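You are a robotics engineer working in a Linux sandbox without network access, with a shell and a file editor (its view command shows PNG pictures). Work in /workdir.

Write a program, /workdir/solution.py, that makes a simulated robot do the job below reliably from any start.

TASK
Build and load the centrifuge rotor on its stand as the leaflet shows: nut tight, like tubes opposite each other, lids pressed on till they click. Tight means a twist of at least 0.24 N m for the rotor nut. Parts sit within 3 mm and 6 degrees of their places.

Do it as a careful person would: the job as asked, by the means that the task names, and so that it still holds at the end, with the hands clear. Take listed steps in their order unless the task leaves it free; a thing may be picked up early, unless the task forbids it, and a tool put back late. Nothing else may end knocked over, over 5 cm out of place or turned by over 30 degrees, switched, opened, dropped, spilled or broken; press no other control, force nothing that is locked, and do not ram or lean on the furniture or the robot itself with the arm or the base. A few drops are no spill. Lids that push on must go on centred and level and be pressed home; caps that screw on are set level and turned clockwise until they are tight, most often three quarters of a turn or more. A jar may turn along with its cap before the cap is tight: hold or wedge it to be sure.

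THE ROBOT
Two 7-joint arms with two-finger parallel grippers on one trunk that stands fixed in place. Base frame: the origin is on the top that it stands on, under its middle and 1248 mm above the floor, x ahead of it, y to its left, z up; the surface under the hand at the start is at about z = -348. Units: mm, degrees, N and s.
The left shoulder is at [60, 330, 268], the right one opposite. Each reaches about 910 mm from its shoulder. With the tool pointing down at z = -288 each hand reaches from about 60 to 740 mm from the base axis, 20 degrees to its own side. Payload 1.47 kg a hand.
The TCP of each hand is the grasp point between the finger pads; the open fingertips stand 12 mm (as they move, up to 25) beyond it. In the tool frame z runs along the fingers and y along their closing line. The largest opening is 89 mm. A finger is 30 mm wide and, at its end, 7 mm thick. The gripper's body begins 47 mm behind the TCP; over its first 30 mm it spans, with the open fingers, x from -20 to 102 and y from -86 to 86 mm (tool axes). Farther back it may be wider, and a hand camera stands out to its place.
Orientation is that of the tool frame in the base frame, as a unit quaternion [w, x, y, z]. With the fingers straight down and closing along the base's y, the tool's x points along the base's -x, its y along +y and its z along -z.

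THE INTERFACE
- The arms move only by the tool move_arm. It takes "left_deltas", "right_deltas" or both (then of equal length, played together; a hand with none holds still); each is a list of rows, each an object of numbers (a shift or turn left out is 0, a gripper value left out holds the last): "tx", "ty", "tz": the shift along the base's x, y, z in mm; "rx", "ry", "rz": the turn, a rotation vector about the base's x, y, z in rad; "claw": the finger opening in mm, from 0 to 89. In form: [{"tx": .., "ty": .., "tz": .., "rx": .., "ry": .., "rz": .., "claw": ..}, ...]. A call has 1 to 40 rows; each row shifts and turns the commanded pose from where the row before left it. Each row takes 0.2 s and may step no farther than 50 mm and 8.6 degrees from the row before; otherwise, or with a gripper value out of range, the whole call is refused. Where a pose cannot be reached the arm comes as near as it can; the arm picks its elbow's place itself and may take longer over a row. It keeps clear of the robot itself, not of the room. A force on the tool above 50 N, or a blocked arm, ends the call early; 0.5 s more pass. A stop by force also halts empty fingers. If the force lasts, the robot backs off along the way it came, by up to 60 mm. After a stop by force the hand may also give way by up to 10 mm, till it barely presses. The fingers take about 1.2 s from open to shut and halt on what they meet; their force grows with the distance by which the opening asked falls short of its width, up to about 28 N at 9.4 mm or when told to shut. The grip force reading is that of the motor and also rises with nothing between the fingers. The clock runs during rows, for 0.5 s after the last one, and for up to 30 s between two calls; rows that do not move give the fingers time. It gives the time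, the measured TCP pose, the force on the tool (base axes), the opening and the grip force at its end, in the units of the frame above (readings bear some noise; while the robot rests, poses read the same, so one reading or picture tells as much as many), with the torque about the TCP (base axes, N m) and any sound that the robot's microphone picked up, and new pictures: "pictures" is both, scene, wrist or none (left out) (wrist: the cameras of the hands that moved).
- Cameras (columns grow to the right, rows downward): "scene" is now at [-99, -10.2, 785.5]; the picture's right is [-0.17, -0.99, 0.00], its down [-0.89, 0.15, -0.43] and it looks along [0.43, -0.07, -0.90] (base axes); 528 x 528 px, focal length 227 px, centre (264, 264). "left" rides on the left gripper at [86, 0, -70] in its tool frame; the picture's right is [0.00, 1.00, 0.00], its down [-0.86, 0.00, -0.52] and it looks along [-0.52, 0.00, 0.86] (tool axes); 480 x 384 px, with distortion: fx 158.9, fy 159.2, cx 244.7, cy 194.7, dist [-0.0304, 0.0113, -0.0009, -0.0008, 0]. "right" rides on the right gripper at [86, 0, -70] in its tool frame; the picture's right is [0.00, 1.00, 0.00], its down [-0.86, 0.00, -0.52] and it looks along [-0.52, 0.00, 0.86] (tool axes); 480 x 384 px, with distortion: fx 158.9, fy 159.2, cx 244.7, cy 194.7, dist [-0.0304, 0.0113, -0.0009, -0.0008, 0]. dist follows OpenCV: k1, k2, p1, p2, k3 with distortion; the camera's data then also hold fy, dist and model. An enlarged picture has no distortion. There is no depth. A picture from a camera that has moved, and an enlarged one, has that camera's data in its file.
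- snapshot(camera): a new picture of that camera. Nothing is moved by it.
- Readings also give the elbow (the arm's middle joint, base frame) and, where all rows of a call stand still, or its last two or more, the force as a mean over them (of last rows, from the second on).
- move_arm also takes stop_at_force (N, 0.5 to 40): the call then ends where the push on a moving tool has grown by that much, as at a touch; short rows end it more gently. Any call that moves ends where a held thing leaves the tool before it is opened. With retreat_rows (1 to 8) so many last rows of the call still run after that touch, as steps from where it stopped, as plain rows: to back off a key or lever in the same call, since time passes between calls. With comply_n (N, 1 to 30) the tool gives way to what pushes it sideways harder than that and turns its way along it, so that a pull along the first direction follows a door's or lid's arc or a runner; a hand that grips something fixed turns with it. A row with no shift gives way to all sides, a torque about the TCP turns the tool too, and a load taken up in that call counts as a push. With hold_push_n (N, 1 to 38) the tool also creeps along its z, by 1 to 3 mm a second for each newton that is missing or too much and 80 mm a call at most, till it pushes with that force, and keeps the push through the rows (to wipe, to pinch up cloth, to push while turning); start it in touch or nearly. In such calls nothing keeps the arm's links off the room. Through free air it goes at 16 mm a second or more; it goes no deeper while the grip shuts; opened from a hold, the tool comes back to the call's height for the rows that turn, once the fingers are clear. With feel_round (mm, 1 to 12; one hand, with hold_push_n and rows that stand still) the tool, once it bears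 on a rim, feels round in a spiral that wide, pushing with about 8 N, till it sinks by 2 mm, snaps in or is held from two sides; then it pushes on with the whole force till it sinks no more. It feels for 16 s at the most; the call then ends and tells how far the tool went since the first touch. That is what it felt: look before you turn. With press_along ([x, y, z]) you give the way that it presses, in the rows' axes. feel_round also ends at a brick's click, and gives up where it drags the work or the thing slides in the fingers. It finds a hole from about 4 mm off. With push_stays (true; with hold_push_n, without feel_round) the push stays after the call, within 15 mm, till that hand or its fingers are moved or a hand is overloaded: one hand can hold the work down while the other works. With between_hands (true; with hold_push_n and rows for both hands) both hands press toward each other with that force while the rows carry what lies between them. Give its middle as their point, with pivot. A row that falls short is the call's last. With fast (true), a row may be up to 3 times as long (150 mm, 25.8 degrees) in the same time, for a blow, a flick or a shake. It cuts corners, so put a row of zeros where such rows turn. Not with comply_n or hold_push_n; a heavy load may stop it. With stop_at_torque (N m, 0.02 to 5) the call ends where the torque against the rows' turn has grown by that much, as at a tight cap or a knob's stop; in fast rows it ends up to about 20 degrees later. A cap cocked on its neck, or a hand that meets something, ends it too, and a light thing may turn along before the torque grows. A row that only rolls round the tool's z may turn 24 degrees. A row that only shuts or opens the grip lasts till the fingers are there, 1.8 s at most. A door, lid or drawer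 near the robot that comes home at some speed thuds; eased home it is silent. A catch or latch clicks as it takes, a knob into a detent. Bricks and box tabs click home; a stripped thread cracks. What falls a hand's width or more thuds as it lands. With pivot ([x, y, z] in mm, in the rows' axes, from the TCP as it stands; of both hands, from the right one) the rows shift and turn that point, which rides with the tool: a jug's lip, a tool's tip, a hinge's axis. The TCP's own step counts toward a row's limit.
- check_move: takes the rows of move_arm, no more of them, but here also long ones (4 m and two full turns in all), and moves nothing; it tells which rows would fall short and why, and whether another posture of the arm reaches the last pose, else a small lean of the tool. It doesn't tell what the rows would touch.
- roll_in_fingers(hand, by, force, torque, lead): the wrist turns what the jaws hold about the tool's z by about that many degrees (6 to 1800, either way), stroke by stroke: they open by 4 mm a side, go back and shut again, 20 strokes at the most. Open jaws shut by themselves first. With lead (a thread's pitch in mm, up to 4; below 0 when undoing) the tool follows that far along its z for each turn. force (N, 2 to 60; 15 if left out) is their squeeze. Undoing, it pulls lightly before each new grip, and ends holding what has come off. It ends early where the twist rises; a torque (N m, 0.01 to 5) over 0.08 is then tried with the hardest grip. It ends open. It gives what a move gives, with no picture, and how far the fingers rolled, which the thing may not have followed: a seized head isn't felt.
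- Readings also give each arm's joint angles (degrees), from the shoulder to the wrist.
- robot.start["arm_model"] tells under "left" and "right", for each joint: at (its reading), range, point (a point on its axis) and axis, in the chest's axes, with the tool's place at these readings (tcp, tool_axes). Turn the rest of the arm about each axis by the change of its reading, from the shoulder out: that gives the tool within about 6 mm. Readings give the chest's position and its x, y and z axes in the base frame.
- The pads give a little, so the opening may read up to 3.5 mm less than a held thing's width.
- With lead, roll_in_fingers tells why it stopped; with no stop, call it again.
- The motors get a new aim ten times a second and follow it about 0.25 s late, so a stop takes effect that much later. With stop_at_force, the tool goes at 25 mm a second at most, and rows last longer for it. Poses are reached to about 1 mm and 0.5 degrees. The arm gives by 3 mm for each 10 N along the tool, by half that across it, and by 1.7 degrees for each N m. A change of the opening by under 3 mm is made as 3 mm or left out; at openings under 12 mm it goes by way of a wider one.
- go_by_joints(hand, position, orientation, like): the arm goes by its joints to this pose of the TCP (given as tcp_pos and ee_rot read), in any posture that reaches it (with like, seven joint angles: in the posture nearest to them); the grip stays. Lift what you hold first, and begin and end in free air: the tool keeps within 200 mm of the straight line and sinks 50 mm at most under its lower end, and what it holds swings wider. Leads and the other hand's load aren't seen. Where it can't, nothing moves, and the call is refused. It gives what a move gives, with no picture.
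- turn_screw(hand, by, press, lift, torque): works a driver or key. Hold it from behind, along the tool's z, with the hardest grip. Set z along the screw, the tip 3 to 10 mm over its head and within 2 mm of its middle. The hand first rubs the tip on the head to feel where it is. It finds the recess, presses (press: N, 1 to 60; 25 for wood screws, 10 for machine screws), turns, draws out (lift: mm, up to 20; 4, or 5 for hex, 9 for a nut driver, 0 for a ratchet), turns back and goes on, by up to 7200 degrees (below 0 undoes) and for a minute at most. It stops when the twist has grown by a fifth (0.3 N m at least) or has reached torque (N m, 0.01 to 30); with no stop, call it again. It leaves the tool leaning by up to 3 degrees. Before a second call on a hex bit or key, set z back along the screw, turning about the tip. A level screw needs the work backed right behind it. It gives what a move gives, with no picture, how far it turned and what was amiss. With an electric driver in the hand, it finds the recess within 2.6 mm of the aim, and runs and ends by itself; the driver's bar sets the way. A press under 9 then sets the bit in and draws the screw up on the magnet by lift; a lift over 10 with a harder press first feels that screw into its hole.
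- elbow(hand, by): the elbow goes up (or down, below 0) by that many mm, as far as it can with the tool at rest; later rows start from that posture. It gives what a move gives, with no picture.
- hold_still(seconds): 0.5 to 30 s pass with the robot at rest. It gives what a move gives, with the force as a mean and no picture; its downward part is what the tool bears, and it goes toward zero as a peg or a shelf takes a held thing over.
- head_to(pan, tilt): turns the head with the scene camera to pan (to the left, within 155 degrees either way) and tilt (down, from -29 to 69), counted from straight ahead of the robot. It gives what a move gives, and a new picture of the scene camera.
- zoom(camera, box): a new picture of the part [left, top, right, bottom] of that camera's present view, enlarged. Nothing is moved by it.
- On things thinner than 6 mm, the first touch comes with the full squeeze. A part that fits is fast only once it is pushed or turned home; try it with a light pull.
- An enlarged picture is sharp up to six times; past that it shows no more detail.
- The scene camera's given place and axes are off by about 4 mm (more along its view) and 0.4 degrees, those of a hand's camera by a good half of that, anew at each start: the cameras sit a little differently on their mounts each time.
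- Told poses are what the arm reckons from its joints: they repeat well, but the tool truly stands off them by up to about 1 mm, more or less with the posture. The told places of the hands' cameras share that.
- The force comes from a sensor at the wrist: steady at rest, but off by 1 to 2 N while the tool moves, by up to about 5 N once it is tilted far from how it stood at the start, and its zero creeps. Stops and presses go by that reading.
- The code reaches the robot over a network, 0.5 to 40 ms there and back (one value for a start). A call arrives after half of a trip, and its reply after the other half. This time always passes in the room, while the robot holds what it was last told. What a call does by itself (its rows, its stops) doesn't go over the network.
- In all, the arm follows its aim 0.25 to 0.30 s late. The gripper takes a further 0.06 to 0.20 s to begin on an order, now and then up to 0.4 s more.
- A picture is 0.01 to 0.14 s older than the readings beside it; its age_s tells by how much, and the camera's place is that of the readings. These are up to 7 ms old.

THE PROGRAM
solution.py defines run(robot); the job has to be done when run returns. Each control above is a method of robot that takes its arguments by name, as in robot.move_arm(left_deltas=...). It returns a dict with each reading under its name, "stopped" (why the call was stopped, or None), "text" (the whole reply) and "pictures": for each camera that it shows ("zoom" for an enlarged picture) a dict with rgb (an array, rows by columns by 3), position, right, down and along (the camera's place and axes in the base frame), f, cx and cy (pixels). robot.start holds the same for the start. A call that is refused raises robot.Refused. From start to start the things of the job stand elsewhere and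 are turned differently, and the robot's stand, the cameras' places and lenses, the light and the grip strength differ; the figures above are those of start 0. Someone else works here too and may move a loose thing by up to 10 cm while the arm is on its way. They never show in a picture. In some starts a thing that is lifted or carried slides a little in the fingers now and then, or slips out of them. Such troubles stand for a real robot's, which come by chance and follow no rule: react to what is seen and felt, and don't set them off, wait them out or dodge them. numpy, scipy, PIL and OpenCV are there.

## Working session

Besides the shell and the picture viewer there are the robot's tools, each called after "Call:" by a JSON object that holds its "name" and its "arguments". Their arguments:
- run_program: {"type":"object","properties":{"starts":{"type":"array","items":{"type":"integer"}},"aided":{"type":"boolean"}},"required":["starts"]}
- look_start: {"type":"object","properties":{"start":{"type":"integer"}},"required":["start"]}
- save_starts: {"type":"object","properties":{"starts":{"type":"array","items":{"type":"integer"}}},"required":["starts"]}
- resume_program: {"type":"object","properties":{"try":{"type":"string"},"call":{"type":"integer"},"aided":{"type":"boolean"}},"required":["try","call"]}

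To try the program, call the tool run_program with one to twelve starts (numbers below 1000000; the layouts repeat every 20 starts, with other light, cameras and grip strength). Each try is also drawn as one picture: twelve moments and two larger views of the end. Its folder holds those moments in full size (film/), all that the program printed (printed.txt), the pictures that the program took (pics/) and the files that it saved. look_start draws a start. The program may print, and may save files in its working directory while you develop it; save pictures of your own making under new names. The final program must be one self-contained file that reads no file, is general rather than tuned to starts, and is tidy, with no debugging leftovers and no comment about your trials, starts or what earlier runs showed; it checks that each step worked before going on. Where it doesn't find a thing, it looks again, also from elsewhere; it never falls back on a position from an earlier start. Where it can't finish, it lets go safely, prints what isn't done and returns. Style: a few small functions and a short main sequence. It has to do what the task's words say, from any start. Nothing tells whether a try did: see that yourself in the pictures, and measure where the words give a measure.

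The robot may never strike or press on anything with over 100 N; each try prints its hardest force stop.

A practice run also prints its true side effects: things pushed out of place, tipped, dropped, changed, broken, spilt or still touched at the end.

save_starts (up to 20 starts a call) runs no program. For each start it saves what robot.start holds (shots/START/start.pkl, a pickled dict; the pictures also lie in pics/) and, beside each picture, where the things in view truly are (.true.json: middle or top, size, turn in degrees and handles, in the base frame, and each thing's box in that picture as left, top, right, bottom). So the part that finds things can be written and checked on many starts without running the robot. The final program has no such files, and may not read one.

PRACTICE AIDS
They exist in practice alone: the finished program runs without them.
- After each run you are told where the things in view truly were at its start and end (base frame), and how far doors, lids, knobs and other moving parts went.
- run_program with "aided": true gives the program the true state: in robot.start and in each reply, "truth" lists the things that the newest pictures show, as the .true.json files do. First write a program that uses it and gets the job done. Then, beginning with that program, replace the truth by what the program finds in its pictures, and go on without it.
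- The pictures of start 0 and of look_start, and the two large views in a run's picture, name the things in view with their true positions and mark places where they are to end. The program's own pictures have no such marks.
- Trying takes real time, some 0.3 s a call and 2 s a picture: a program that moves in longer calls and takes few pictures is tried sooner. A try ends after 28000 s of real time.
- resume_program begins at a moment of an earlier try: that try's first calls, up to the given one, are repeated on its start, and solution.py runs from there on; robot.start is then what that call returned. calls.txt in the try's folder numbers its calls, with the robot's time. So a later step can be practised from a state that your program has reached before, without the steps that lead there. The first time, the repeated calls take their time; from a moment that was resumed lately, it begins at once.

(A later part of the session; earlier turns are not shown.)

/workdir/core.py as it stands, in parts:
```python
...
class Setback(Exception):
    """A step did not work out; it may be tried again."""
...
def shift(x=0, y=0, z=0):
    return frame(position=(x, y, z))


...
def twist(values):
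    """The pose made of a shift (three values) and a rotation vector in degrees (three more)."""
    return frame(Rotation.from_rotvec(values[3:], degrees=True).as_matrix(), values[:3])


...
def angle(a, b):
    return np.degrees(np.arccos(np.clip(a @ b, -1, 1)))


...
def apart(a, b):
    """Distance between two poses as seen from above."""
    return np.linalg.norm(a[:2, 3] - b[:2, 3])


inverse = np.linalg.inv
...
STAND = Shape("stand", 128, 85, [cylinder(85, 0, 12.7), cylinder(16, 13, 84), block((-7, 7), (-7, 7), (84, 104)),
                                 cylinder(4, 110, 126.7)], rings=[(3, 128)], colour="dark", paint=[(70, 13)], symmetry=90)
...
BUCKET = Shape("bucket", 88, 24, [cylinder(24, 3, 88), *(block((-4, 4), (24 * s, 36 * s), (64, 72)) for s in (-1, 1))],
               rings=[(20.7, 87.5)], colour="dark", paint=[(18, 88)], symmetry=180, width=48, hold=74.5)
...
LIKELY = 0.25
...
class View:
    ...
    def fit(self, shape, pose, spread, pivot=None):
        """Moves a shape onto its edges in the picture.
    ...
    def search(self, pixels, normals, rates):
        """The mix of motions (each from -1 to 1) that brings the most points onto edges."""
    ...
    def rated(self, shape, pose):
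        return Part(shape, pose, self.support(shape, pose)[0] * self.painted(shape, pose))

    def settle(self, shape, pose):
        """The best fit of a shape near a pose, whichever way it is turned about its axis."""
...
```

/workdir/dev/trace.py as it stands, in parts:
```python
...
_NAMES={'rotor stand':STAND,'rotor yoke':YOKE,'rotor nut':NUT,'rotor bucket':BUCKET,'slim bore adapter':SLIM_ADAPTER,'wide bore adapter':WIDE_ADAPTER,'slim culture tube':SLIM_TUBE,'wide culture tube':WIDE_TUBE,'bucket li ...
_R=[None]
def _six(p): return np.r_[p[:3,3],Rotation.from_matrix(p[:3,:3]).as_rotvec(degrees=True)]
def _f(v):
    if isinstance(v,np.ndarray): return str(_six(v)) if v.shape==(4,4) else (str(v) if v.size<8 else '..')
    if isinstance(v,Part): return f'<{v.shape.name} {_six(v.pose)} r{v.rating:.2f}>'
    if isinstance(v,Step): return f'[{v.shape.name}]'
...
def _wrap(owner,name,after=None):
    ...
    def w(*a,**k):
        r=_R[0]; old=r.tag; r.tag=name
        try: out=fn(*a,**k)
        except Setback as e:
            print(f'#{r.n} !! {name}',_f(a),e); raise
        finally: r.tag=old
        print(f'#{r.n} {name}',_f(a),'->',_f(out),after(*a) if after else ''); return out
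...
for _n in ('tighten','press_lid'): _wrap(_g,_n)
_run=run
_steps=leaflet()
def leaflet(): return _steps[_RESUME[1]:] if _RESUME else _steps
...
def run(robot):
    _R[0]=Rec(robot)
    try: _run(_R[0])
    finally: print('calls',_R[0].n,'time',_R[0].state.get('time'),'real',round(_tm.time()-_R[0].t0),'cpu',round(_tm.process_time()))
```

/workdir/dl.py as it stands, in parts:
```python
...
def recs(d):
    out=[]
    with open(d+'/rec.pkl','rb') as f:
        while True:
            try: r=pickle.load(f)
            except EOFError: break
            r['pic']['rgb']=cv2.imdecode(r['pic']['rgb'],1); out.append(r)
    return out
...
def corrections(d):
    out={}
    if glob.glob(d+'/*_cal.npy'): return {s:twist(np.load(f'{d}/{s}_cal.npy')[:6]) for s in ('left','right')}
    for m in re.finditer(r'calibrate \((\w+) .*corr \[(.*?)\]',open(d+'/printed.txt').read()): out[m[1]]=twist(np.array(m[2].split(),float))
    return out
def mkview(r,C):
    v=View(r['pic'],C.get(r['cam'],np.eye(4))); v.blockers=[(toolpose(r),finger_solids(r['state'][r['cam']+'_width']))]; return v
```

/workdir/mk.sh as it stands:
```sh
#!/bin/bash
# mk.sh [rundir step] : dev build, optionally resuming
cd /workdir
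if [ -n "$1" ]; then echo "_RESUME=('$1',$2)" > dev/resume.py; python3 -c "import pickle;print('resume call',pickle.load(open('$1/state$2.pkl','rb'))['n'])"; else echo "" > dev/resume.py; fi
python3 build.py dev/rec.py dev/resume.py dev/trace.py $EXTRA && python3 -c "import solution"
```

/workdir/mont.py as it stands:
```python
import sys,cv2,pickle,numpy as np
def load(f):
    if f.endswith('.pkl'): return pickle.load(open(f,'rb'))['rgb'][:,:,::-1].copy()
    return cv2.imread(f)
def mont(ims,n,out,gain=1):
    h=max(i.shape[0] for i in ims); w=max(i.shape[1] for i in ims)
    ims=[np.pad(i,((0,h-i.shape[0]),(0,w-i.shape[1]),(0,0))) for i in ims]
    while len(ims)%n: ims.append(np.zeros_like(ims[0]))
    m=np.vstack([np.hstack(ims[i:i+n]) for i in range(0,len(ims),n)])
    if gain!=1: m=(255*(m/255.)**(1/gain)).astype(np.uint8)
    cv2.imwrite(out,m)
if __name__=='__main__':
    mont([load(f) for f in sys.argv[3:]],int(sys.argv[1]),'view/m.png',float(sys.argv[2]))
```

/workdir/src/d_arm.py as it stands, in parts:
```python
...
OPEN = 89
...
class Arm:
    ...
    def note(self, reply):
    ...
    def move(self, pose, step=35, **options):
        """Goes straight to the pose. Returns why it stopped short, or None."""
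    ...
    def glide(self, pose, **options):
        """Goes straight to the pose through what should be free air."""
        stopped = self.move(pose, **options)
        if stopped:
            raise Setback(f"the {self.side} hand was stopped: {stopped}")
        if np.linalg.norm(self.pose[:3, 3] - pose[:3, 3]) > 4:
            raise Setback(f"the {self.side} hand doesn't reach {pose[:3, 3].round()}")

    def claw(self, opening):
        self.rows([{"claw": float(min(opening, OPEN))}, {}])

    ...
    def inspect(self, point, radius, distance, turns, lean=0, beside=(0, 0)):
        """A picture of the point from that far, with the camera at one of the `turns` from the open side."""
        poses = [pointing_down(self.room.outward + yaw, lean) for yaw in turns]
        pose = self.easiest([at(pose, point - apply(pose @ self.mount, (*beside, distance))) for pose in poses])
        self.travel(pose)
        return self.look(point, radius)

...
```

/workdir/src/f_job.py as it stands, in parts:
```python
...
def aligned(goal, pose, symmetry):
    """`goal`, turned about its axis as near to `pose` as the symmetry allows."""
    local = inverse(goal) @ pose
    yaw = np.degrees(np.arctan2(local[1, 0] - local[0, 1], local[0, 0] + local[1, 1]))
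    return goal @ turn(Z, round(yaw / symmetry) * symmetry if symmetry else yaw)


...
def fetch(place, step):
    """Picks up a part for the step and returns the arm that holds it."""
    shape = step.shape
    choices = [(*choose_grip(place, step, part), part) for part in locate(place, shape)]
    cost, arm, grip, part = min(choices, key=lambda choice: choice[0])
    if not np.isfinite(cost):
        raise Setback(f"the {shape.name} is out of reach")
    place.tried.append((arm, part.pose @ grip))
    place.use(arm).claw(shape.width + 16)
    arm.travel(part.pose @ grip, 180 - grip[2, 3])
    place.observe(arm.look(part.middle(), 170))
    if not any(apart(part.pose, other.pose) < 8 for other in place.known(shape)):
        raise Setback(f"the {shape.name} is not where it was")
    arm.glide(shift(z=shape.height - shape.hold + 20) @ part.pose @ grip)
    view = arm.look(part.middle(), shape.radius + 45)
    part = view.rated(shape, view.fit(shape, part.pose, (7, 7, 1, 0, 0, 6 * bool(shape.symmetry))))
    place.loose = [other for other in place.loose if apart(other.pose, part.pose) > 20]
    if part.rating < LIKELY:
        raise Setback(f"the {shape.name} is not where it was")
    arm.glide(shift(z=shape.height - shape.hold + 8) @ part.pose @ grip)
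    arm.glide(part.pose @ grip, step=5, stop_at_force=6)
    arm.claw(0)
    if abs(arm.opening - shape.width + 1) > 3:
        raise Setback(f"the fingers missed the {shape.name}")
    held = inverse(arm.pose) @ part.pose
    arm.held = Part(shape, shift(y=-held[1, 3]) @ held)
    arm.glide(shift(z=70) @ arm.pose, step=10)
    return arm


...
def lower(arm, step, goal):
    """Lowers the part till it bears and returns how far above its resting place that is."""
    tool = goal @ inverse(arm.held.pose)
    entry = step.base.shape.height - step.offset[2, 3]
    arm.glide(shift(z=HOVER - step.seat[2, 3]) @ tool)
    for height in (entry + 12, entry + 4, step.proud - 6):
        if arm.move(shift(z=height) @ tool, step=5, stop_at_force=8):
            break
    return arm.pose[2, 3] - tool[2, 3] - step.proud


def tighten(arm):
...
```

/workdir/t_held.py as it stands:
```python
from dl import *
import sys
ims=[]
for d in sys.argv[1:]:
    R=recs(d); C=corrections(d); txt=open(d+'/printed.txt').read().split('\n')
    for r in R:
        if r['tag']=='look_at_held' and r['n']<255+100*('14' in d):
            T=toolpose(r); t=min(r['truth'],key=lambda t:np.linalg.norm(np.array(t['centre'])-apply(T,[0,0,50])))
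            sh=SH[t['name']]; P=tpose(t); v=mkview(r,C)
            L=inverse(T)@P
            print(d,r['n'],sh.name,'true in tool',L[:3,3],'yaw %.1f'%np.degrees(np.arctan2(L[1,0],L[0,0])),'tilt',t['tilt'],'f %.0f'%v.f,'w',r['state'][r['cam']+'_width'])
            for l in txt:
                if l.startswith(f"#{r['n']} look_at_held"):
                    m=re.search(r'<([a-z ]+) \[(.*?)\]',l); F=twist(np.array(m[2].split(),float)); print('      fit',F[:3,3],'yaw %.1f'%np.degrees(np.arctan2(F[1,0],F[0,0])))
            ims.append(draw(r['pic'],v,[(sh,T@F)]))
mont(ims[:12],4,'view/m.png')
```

View /workdir/view/a.png

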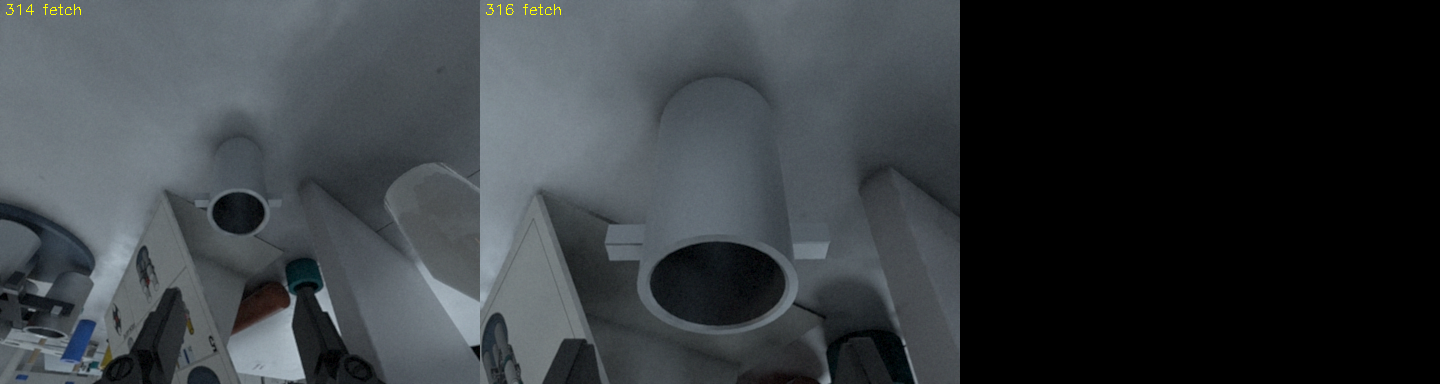

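View /workdir/runs/014_start2/film.png

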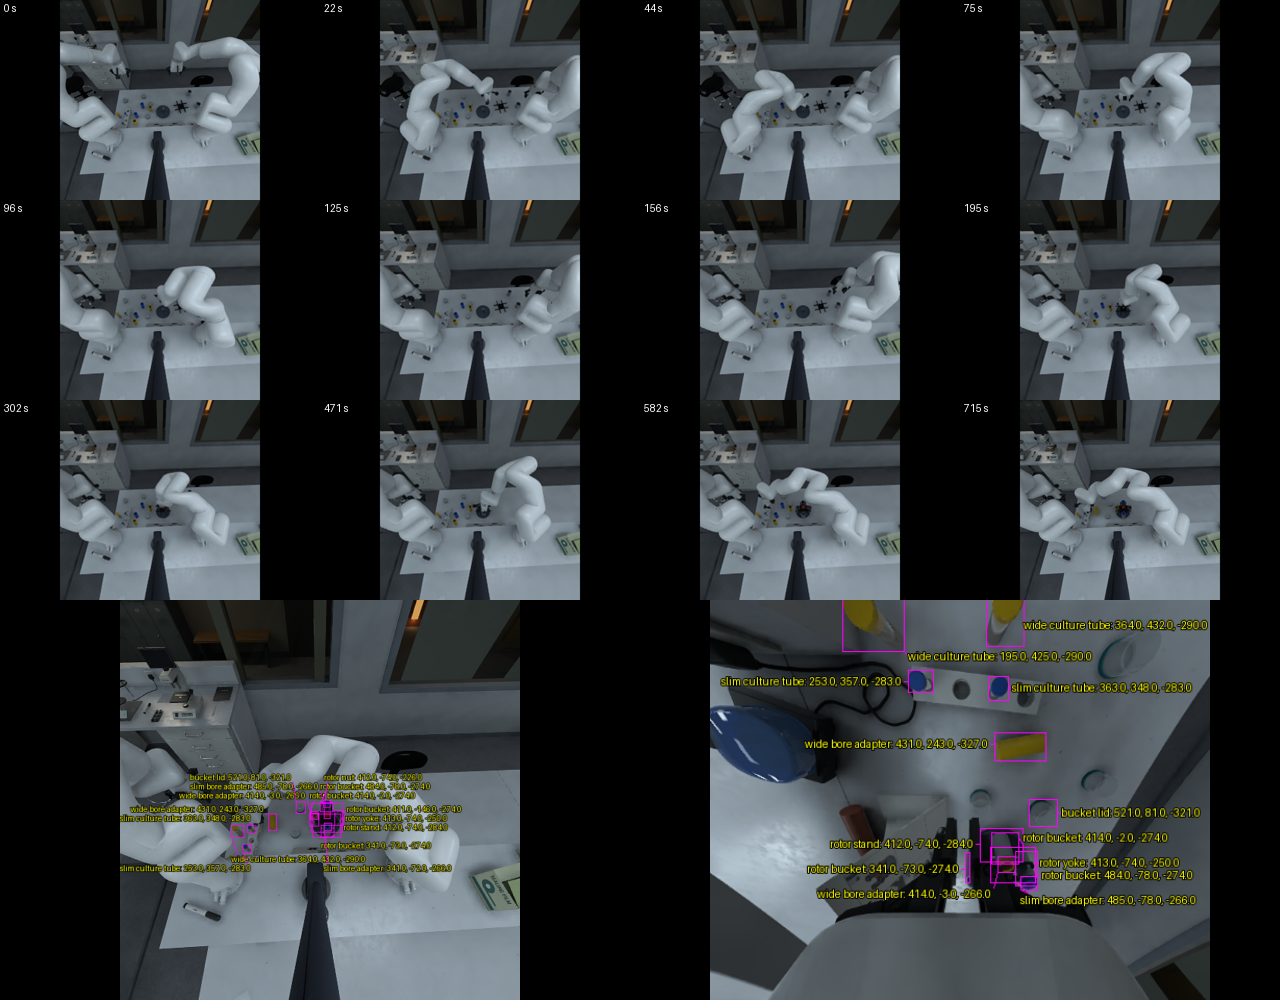

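```bash
cd /workdir && cat > slides.py <<'E'
from dl import *
import sys,os
for d in sys.argv[1:]:
    last=None; f=d+'/log.txt' if os.path.exists(d+'/log.txt') else d+'/printed.txt'
    for l in open(f):
        m=re.search(r'<([a-z ]+) \[(.*?)\]',l)
        if m and (' fetch ' in l or 'look_at_held' in l) and '!!' not in l:
            P=twist(np.array(m[2].split(),float))
            if 'held' in l and last is not None:
                D=inverse(last)@P; rv=Rotation.from_matrix(D[:3,:3]).as_rotvec(degrees=True); dp=P[:3,3]-last[:3,3]
                if np.abs(dp).max()>2.2 or np.abs(rv).max()>2.2: print(d,l.split()[0],m[1],dp,rv)
            last=P
E
python3 slides.py runs/014_*; python3 - <<'E'
from dl import *
d='runs/014_start16'; C=corrections(d)
for r in recs(d):
    if r['n']==314:
        v=mkview(r,C)
        for px in ((303,182),(317,182),(165,190)):
            ray=v.pose[:3,:3]@np.r_[(np.array(px)-v.centre)/v.f,1]; print(v.pose[:3,3]+ray*(-348-v.pose[2,3])/ray[2])
E
grep -h "lower" runs/014_start{0,14,3,9}/printed.txt | sed -E 's/#[0-9]+ lower \((\w+) \[([a-z ]+)\].*-> /\2 /' | grep -v "lid 4" | awk '{printf "%s; ", $0} END {print ""}' | cut -c1-3000; grep -h "calibrate" runs/014_*/printed.txt | sed -E 's/.*corr//'
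```

```text
runs/014_start14 #233 bucket [-0.54 -0.1   1.29] [ 0.22  0.04 -3.99]
runs/014_start14 #408 slim adapter [ 4.21 -0.13  0.79] [-0.28 -1.19 -0.  ]
runs/014_start14 #606 wide tube [-6.79 -0.2   5.5 ] [-3.28 -0.99 -0.01]
[ 132.31 -277.29 -348.  ]
[ 119.53 -286.4  -348.  ]
[ 254.74 -177.67 -348.  ]
yoke -0.52 F[ 1.3  0.1 -2.6] T[-6.  6.  0.]; nut 0.06 F[0.6 0.  0.4] T[-3.  8.  0.]; bucket 0.82 F[0.5 0.4 0.1] T[-2.  2.  2.]; bucket 0.70 F[ 0.3 -0.5  0. ] T[-3. 17.  1.]; bucket 0.78 F[-0.4 -0.8 -0.3] T[ 7.  6. -3.]; bucket 0.48 F[ 0.1  0.2 -0.2] T[-4.  4.  0.]; slim adapter -0.58 F[ 0.3  0.1 -0.2] T[2. 9. 0.]; slim adapter 0.55 F[-0.9  0.   0.3] T[ 3. -3.  0.]; wide adapter 0.41 F[-0.4  0.4  0.9] T[-3. -3.  0.]; wide adapter -0.15 F[ 0.3 -0.8  0. ] T[-1.  2.  1.]; slim tube 0.58 F[-0.1 -0.2  0.6] T[1. 0. 0.]; slim tube 0.24 F[-0.4  0.2  0.5] T[-4. -1. -1.]; wide tube 0.02 F[-0.6  0.1  0.5] T[ 1. -2. -2.]; wide tube -0.26 F[0.5 0.1 0.3] T[-1. 13.  0.]; lid -1.83 F[-0.8  0.2  1.4] T[-1.  2. -1.]; yoke -0.57 F[-0.4 -0.7 -2.7] T[3. 1. 0.]; nut -0.15 F[-0.5 -0.6  0.6] T[ 2. -5.  1.]; bucket 8.99 F[ 0.7  0.  -1.2] T[-1. -7.  2.]; bucket 0.79 F[-0.6  0.3 -0.3] T[  1. -10.   0.]; bucket 0.26 F[-0.6 -0.3  0.5] T[-12.  -2.   0.]; bucket 0.73 F[-0.1  0.2 -0.4] T[ 0. -5. -1.]; bucket 0.96 F[-0.2 -0.6  0. ] T[-2. -3.  4.]; slim adapter -0.25 F[ 0.  -0.2  1. ] T[9. 4. 0.]; slim adapter 1.26 F[-0.2 -0.3  0.2] T[1. 3. 0.]; wide adapter -0.08 F[-0.1  0.1  0.2] T[  2. -15.  -1.]; wide adapter 0.04 F[0.5 0.4 0.8] T[5. 9. 0.]; slim tube 0.03 F[0.8 0.1 0.4] T[-4.  2. -1.]; slim tube -0.13 F[ 0.7 -0.7  1. ] T[ 3.  9. -1.]; wide tube -0.42 F[ 0.3 -0.4  1.2] T[5. 5. 0.]; wide tube -0.34 F[ 0.1 -0.1  0.5] T[11. 10.  1.]; lid -1.80 F[ 0.4 -0.2  0.9] T[3. 8. 0.]; yoke -0.70 F[-0.6 -0.2 -2.7]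 T[ 3. -5.  0.]; nut -0.18 F[-0.5 -0.2  1.2] T[2. 3. 0.]; bucket 0.73 F[ 0.1 -0.4  1.3] T[-3.  7. -1.]; bucket 0.90 F[-0.1 -1.   0.7] T[ 3.  5. -1.]; bucket 1.03 F[-0.4  0.3  1.1] T[13.  7. -4.]; bucket 0.83 F[-0.2 -0.6  1.8] T[-4. -4. -1.]; slim adapter 0.46 F[ 0.5  0.3 -0.4] T[-8.  0.  1.]; slim adapter 0.68 F[0.6 0.3 0. ] T[ 1. 13.  1.]; wide adapter 0.32 F[ 0.2  0.6 -0.3] T[-3.  2. -1.]; wide adapter -0.31 F[0.  0.6 0. ] T[-7.  4. -2.]; slim tube 0.43 F[ 0.2  0.5 -0.4] T[-9.  3. -1.]; slim tube -0.49 F[-0.3  0.7  0.5] T[-4.  4.  1.]; wide tube -0.40 F[0.2 0.9 0.3] T[-9.  7. -1.]; wide tube -0.44 F[ 0.2  0.2 -0.4] T[-8.  0. -1.]; lid -0.95 F[0.2 0.5 0. ] T[-7.  4. -1.]; yoke -0.51 F[-0.7  0.  -2.2] T[ 8. -1.  2.]; nut 0.37 F[-0.7 -0.8  1. ] T[ 7. -3. -1.]; bucket 0.17 F[ 0.1 -1.2  0. ] T[18. -3.  0.]; bucket -0.03 F[-0.5 -0.8 -0.9] T[11. -4.  1.]; bucket 0.49 F[-0.3  0.9 -0.7] T[17. -8. -5.]; bucket 4.55 F[-0.2 -2.7 -0.2] T[ 18. -17.  -1.]; bucket 4.68 F[-0.1 -0.5 -1.5] T[23. -6. -1.]; bucket -0.18 F[-1.2 -3.6  1.5] T[13. -9. -5.]; slim adapter 0.05 F[ 0.2 -0.2  1.5] T[ 4. 15.  0.]; slim adapter -0.45 F[ 0.7 -0.1  1. ] T[ 0. 10.  2.]; wide adapter -0.03 F[ 0.4 -0.1  1. ] T[ 3. 11.  0.]; wide adapter 0.51 F[ 0.7 -0.3  0.9] T[4. 7. 0.]; slim tube 0.42 F[ 0.9 -0.2  1.1] T[-1.  7. -1.]; slim tube -0.00 F[ 0.1 -0.3  1.4] T[ 7. 10.  0.]; wide tube -0.18 F[ 0.4 -0.3  1.6] T[ 6. 13. -1.]; wide tube -0.41 F[0.4 0.  1. ] T[7. 8. 0.]; lid -1.79 F[ 0.7 -0.2  1.2] T[ 5. 12. -1.]; 
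 [ 0.7  -0.7   3.91 -0.06 -0.26  0.54] stand [ 414.51  -56.41 -348.36   -0.      0.     84.05] edge 136.2
 [-0.05 -0.82  2.98  0.24 -0.25  0.08] stand [ 412.93  -55.92 -348.49   -0.      0.     84.61] edge 132.5
 [-0.21 -1.93  0.56 -0.17  0.17 -0.02] stand [ 386.83   43.21 -347.75   -0.     -0.     -0.72] edge 135.6
 [-2.22 -0.36  1.4  -0.02  0.   -0.07] stand [ 385.63   43.93 -348.13   -0.     -0.     -0.89] edge 134.8
 [-0.93  2.55  3.24 -0.01  0.05  0.03] stand [ 383.63   33.73 -347.8     0.      0.     88.1 ] edge 138.2
 [-0.1  -0.33  0.17  0.06 -0.02  0.04] stand [ 384.56   32.53 -348.72    0.      0.     87.75] edge 131.6
 [-0.16  2.55 -3.6   0.01 -0.15 -0.19] stand [ 412.5   -74.6  -347.89   -0.     -0.     -0.97] edge 135.8
 [ 0.81 -0.34 -7.6  -0.35  0.15 -0.51] stand [ 413.5   -74.29 -348.03   -0.     -0.     -0.58] edge 134.5
 [-1.42 -2.29  1.15 -0.08 -0.24 -0.3 ] stand [ 392.92  -50.78 -347.63    0.      0.      0.24] edge 140.9
 [ 1.81  0.08 -0.4   0.01 -0.13  0.5 ] stand [ 392.04  -50.68 -348.08   -0.      0.     -0.35] edge 132.9
 [ 0.91  0.57  4.22 -0.1  -0.27  0.1 ] stand [ 391.14  -54.45 -348.79    0.      0.      1.1 ] edge 131.5
 [-1.08 -1.38  1.22  0.07  0.09  0.08] stand [ 390.05  -53.78 -348.19    0.      0.      1.36] edge 135.1
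```

```bash
cd /workdir && grep -A12 "step 5 " runs/014_start9/printed.txt | cut -c1-200;  grep -A4 "step 13 " runs/014_start14/printed.txt | cut -c1-200; python3 show.py runs/014_start14 4 233 408 606 607 637 638; cp view/m.png view/a.png; python3 show.py runs/014_start9 4 320-360; python3 - <<'E'
import cv2,numpy as np
a,b=cv2.imread('/workdir/view/a.png'),cv2.imread('/workdir/view/m.png'); print(a.shape,b.shape)
cv2.imwrite('/workdir/view/m.png',np.vstack([a,b[:768]]))
E
```

```text
== step 5 bucket at call 305
#323 fetch ( [bucket]) -> right <bucket [  17.39    0.     98.03   44.38 -164.3    -3.2 ] r0.00> w47.2 q[  -1.   51.    4.  144.  155.   10. -109.]
#334 look_at_held (right) -> None <bucket [  19.1    -0.24   96.9    45.5  -164.15   -3.2 ] r0.00>
#335 look_at_built ( right [yoke] (4 4 0.70)) -> <yoke [ 390.7   -53.68 -264.98    0.      0.      1.54] r0.65> nominal [ 390.    -54.07 -264.26    0.      0.      1.54]
#339 lower (right [bucket] [ 392.62 -125.15 -318.98   -0.     -0.    -88.46]) -> 4.55 F[-0.2 -2.7 -0.2] T[ 18. -17.  -1.]
#346 look_at_held (right) -> None <bucket [  18.79   -0.36   96.76   44.69 -164.99   -3.36] r0.00>
#347 look_at_built ( right [yoke] (4 4 0.70)) -> <yoke [ 390.85  -53.23 -264.91    0.      0.      1.54] r0.65> nominal [ 390.    -54.07 -264.26    0.      0.      1.54]
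#351 lower (right [bucket] [ 392.78 -124.71 -318.91   -0.     -0.    -88.46]) -> 4.68 F[-0.1 -0.5 -1.5] T[23. -6. -1.]
#358 look_at_held (right) -> None <bucket [  17.12   -1.33   97.73   43.46 -166.31   -3.55] r0.00>
#359 look_at_built ( right [yoke] (4 4 0.70)) -> <yoke [ 390.83  -53.27 -264.81    0.      0.      1.53] r0.65> nominal [ 390.    -54.07 -264.26    0.      0.      1.54]
#363 lower (right [bucket] [ 392.73 -124.75 -318.81   -0.     -0.    -88.47]) -> -0.18 F[-1.2 -3.6  1.5] T[13. -9. -5.]
#367 look_at_built ( right [bucket] (4 4 6)) -> <bucket [ 393.24 -125.34 -318.8    -0.     -0.    -88.1 ] r0.66> nominal [ 391.76 -125.26 -318.19   -0.     -0.    -88.64]
== step 6 slim adapter at call 367
== step 13 wide tube at call 583
#598 fetch ( [wide tube]) -> left <wide tube [  -1.06    0.    123.76 -109.5  -142.58   -0.  ] r0.00> w33.3 q[-59.  46.  19. 149.  44. -19.  17.]
#606 look_at_held (left) -> None <wide tube [ -7.85  -0.2  129.26 108.06 140.71   3.09] r0.00>
#607 look_at_built ( left [wide adapter] (4 4 0.70)) -> <wide adapter [ 383.79  -29.11 -314.26    0.     -0.    -90.72] r0.83> nominal [ 383.98  -29.9  -314.15    0.     -0.    -90.72]
#611 lower (left [wide tube] [ 383.79  -29.11 -309.26    0.     -0.    -90.59]) -> -0.34 F[ 0.1 -0.1  0.5] T[11. 10.  1.]
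233 look_at_held tcp [458.1   5.6 -73.4] yaw 88.9 rotor bucket [458.0, 7.0, -127.0] -5.0 0
408 look_at_held tcp [346.1  62.2 -55.8] yaw -150.7 slim bore adapter [344.0, 61.0, -125.0] -106.0 2
606 look_at_held tcp [353.6 -35.2 -45.3] yaw 14.4 wide culture tube [350.0, -36.0, -117.0] 70.0 3
607 look_at_built tcp [353.6 -35.2 -45.3] yaw 14.4 wide culture tube [350.0, -36.0, -117.0] 70.0 3
637 look_at_held tcp [ 423.2   42.3 -120. ] yaw -1.0 bucket lid [423.0, 42.0, -144.0] 136.0 0
638 look_at_built tcp [ 423.2   42.3 -120. ] yaw -1.0 bucket lid [423.0, 42.0, -144.0] 136.0 0
334 look_at_held tcp [ 410.6 -154.8  -70.6] yaw 121.6 rotor bucket [410.0, -154.0, -125.0] 92.0 0
335 look_at_built tcp [ 410.6 -154.8  -70.6] yaw 121.6 rotor bucket [410.0, -154.0, -125.0] 92.0 0
346 look_at_held tcp [ 412.2 -156.7  -71.3] yaw 122.7 rotor bucket [411.0, -156.0, -126.0] 94.0 1
347 look_at_built tcp [ 412.2 -156.7  -71.3] yaw 122.7 rotor bucket [411.0, -156.0, -126.0] 94.0 1
358 look_at_held tcp [ 412.  -157.   -71.6] yaw 121.6 rotor bucket [412.0, -156.0, -126.0] 93.0 1
359 look_at_built tcp [ 412.  -157.   -71.6] yaw 121.6 rotor bucket [412.0, -156.0, -125.0] 93.0 1
(768, 1920, 3) (768, 1920, 3)
```

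View /workdir/view/m.png

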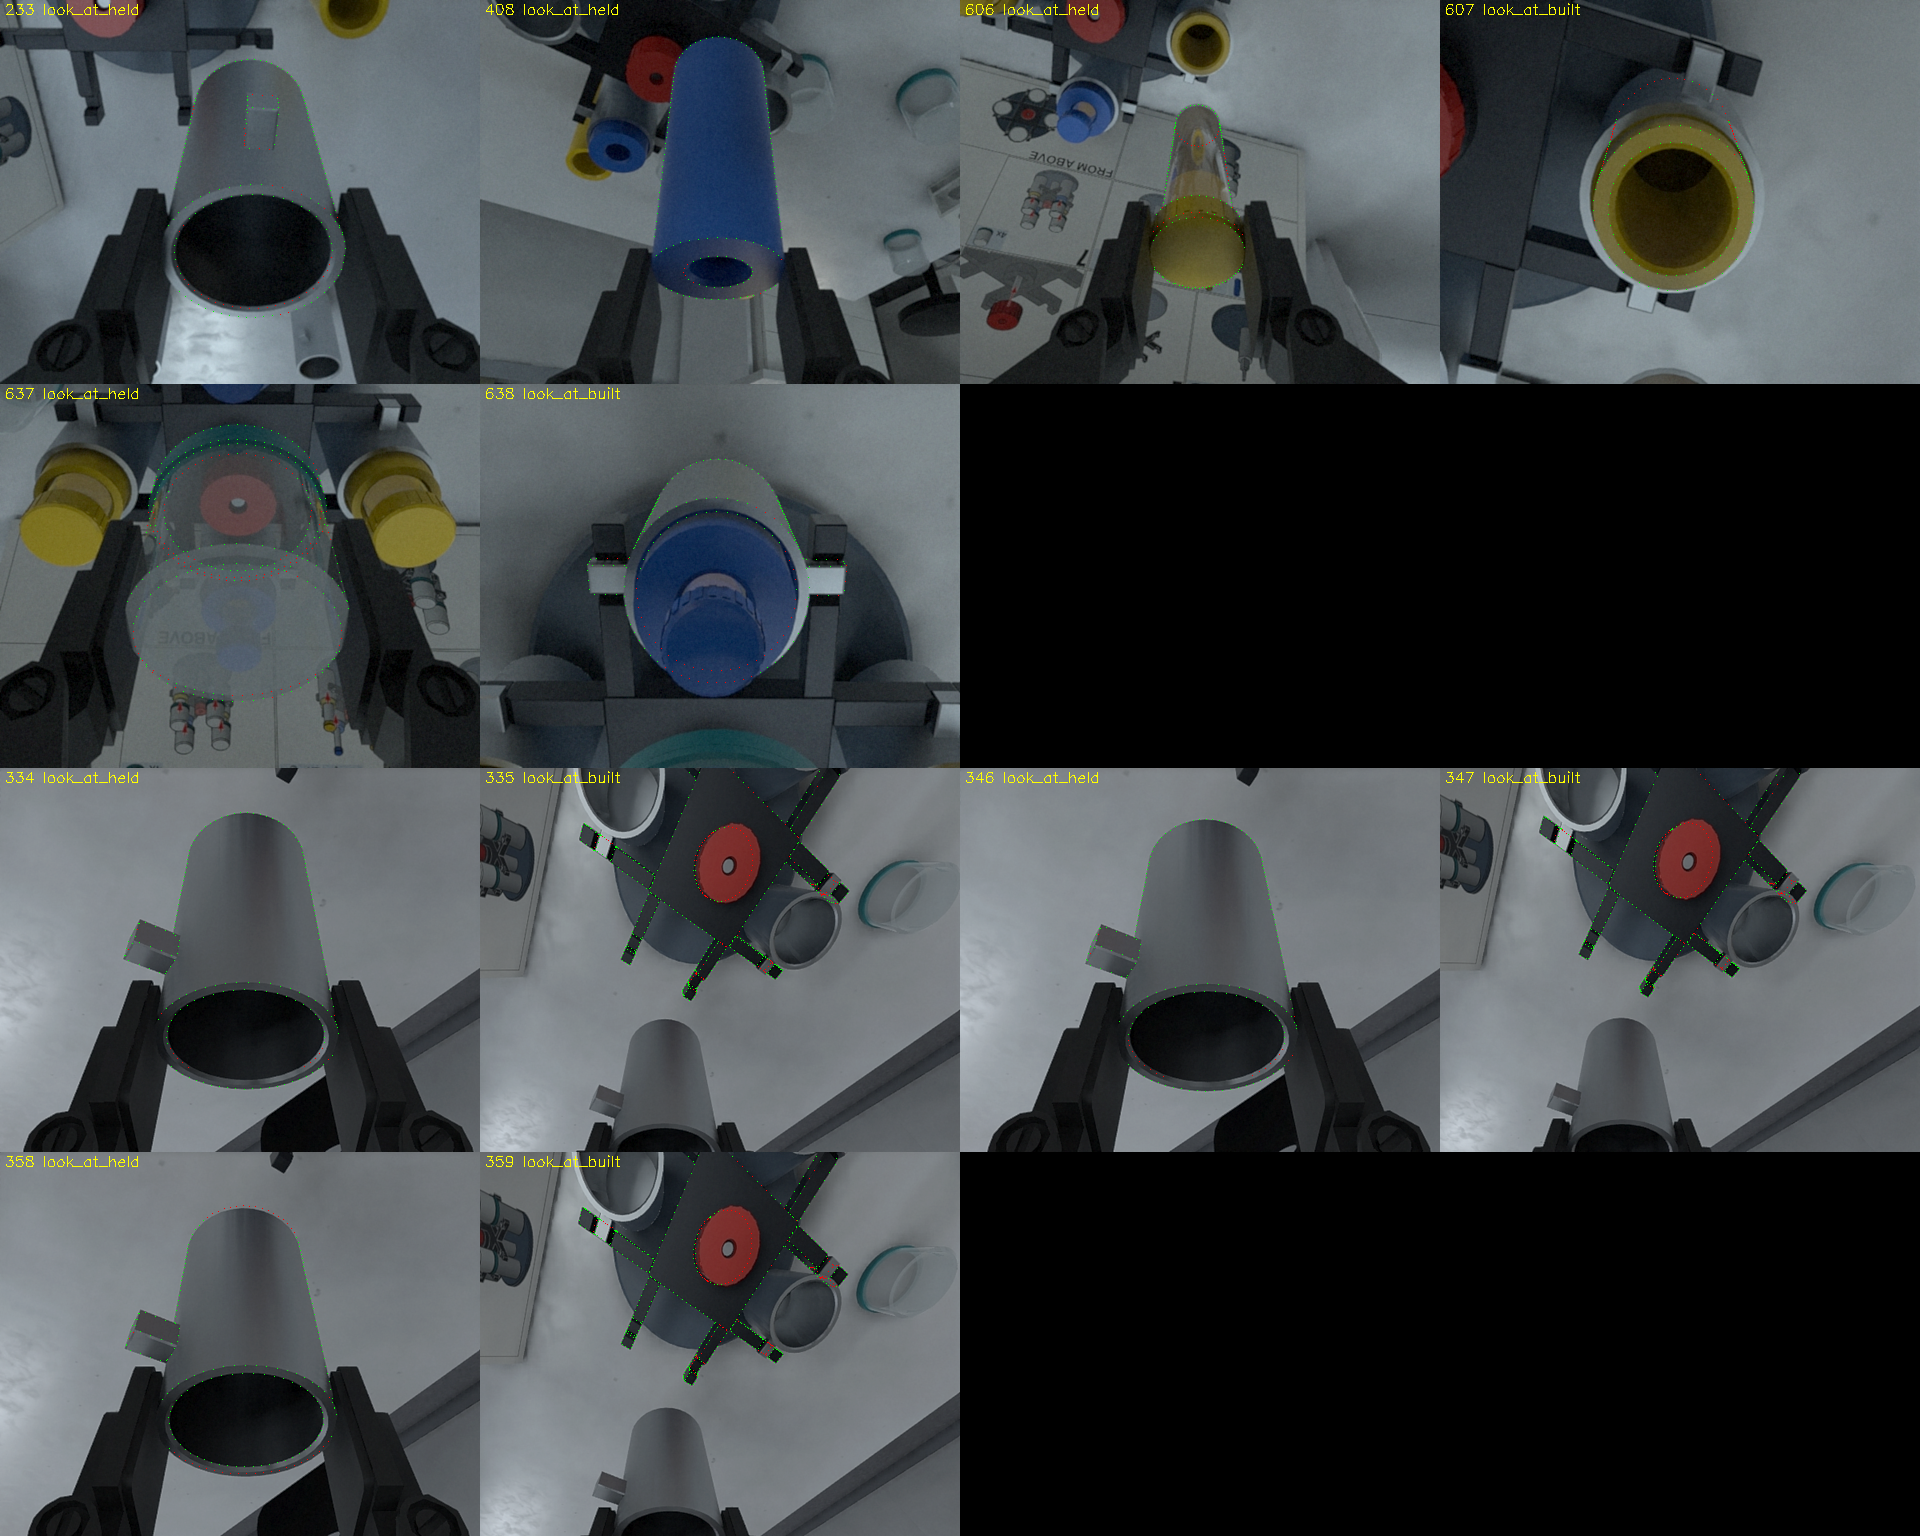

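```bash
cd /workdir
python3 - <<'E'
s=open('src/d_arm.py').read()
a=s.index("        stopped = self.move(pose, **options)\n"); b=s.index("    def claw(")
s=s[:a]+'''        for _ in range(2):
            stopped = self.move(pose, **options)
            if stopped:
                raise Setback(f"the {self.side} hand was stopped: {stopped}")
            if np.linalg.norm(self.pose[:3, 3] - pose[:3, 3]) < 3:
                return
        raise Setback(f"the {self.side} hand doesn't reach {pose[:3, 3].round()}")

'''+s[b:]
open('src/d_arm.py','w').write(s)
s=open('src/f_job.py').read()
s=s.replace('''    part = view.rated(shape, view.fit(shape, part.pose, (7, 7, 1, 0, 0, 6 * bool(shape.symmetry))))
    place.loose = [other for other in place.loose if apart(other.pose, part.pose) > 20]
    if part.rating < LIKELY:
''','''    planned, part = part, view.settle(shape, part.pose)
    part.pose = aligned(part.pose, planned.pose, shape.symmetry)
    place.loose = [other for other in place.loose if apart(other.pose, part.pose) > 20]
    if part.rating > LIKELY and angle(part.pose[:3, 0], planned.pose[:3, 0]) > 6:
        place.loose.append(part)
        raise Setback(f"the {shape.name} is turned")
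    if part.rating < LIKELY:
''')
s=s.replace('''            break
    return arm.pose[2, 3] - tool[2, 3] - step.proud
''','''            break
    if step.shape is BUCKET and 2 < arm.pose[2, 3] - tool[2, 3] < 7:
        arm.move(shift(z=-6) @ tool, step=3, stop_at_force=16)
    return arm.pose[2, 3] - tool[2, 3] - step.proud
''')
open('src/f_job.py','w').write(s)
s=open('dev/trace.py').read()
s=s.replace("_R=[None]\n","""_R=[None]
_print=print
def print(*a):
    with open('log.txt','a') as f: _print(*a,file=f)
""")
s=s.replace("""    finally: print('calls',_R[0].n,'time',_R[0].state.get('time'),'real',round(_tm.time()-_R[0].t0),'cpu',round(_tm.process_time()))""",
"""    except Exception as e:
        import traceback; print(traceback.format_exc()); _print('CRASH',repr(e)[:200]); raise SystemExit(1)
    finally: _print('calls',_R[0].n,'real',round(_tm.time()-_R[0].t0),'cpu',round(_tm.process_time()))""")
s=s.replace("_run=run\n","_si=Setback.__init__\ndef _sinit(s,*a): print(f'#{_R[0].n} !!',*a); _si(s,*a)\nSetback.__init__=_sinit\n_run=run\n")
s=s.replace("""        except Setback as e:
            print(f'#{r.n} !! {name}',_f(a),e); raise
""","")
open('dev/trace.py','w').write(s)
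s=open('dev/rec.py').read()
s=s.replace("            odd=[","            with open('state.txt','a') as o: o.write(f\"{s.n} {name} {s.tag} {r.get('time')} \"+' '.join(str(r.get(a+b)) for a in ('left','right') for b in ('_tcp_pos','_width','_finger_force','_ft_force'))+'\\n')\n            odd=[")
open('dev/rec.py','w').write(s)
open('dev/ondrop.py','w').write('''
_c2=complete
def complete(place,step):
    if step.base.shape is not STAND and step.base not in place.built: return
    try: _c2(place,step)
    except Setback as e:
        _print('failed',_steps.index(step),str(e)[:80])
        for arm in place.arms:
            if arm.held and 'left the tool' in str(e):
                P=arm.pose@arm.held.pose; print('DROP',arm.held.shape.name,_f(P)); arm.held=None; arm.claw(OPEN); _R[0].tag='drop'
                for yaw in (0,90,-90,180):
                    try: arm.inspect(np.r_[max(P[0,3],280),P[1,3],place.room.bench+20],230,350,yaw+np.array([0,20,-20]),15,(0,-75))
                    except Setback: pass
            elif arm.held: raise
''')
for f in ('show.py','dl.py','t_held.py'):
    s=open(f).read().replace("'/printed.txt'","'/log.txt'"); open(f,'w').write(s)
E
for d in runs/013_* runs/014_* runs/012_*; do cp $d/printed.txt $d/log.txt; done; EXTRA=dev/ondrop.py ./mk.sh
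```

```text
(no output)
```

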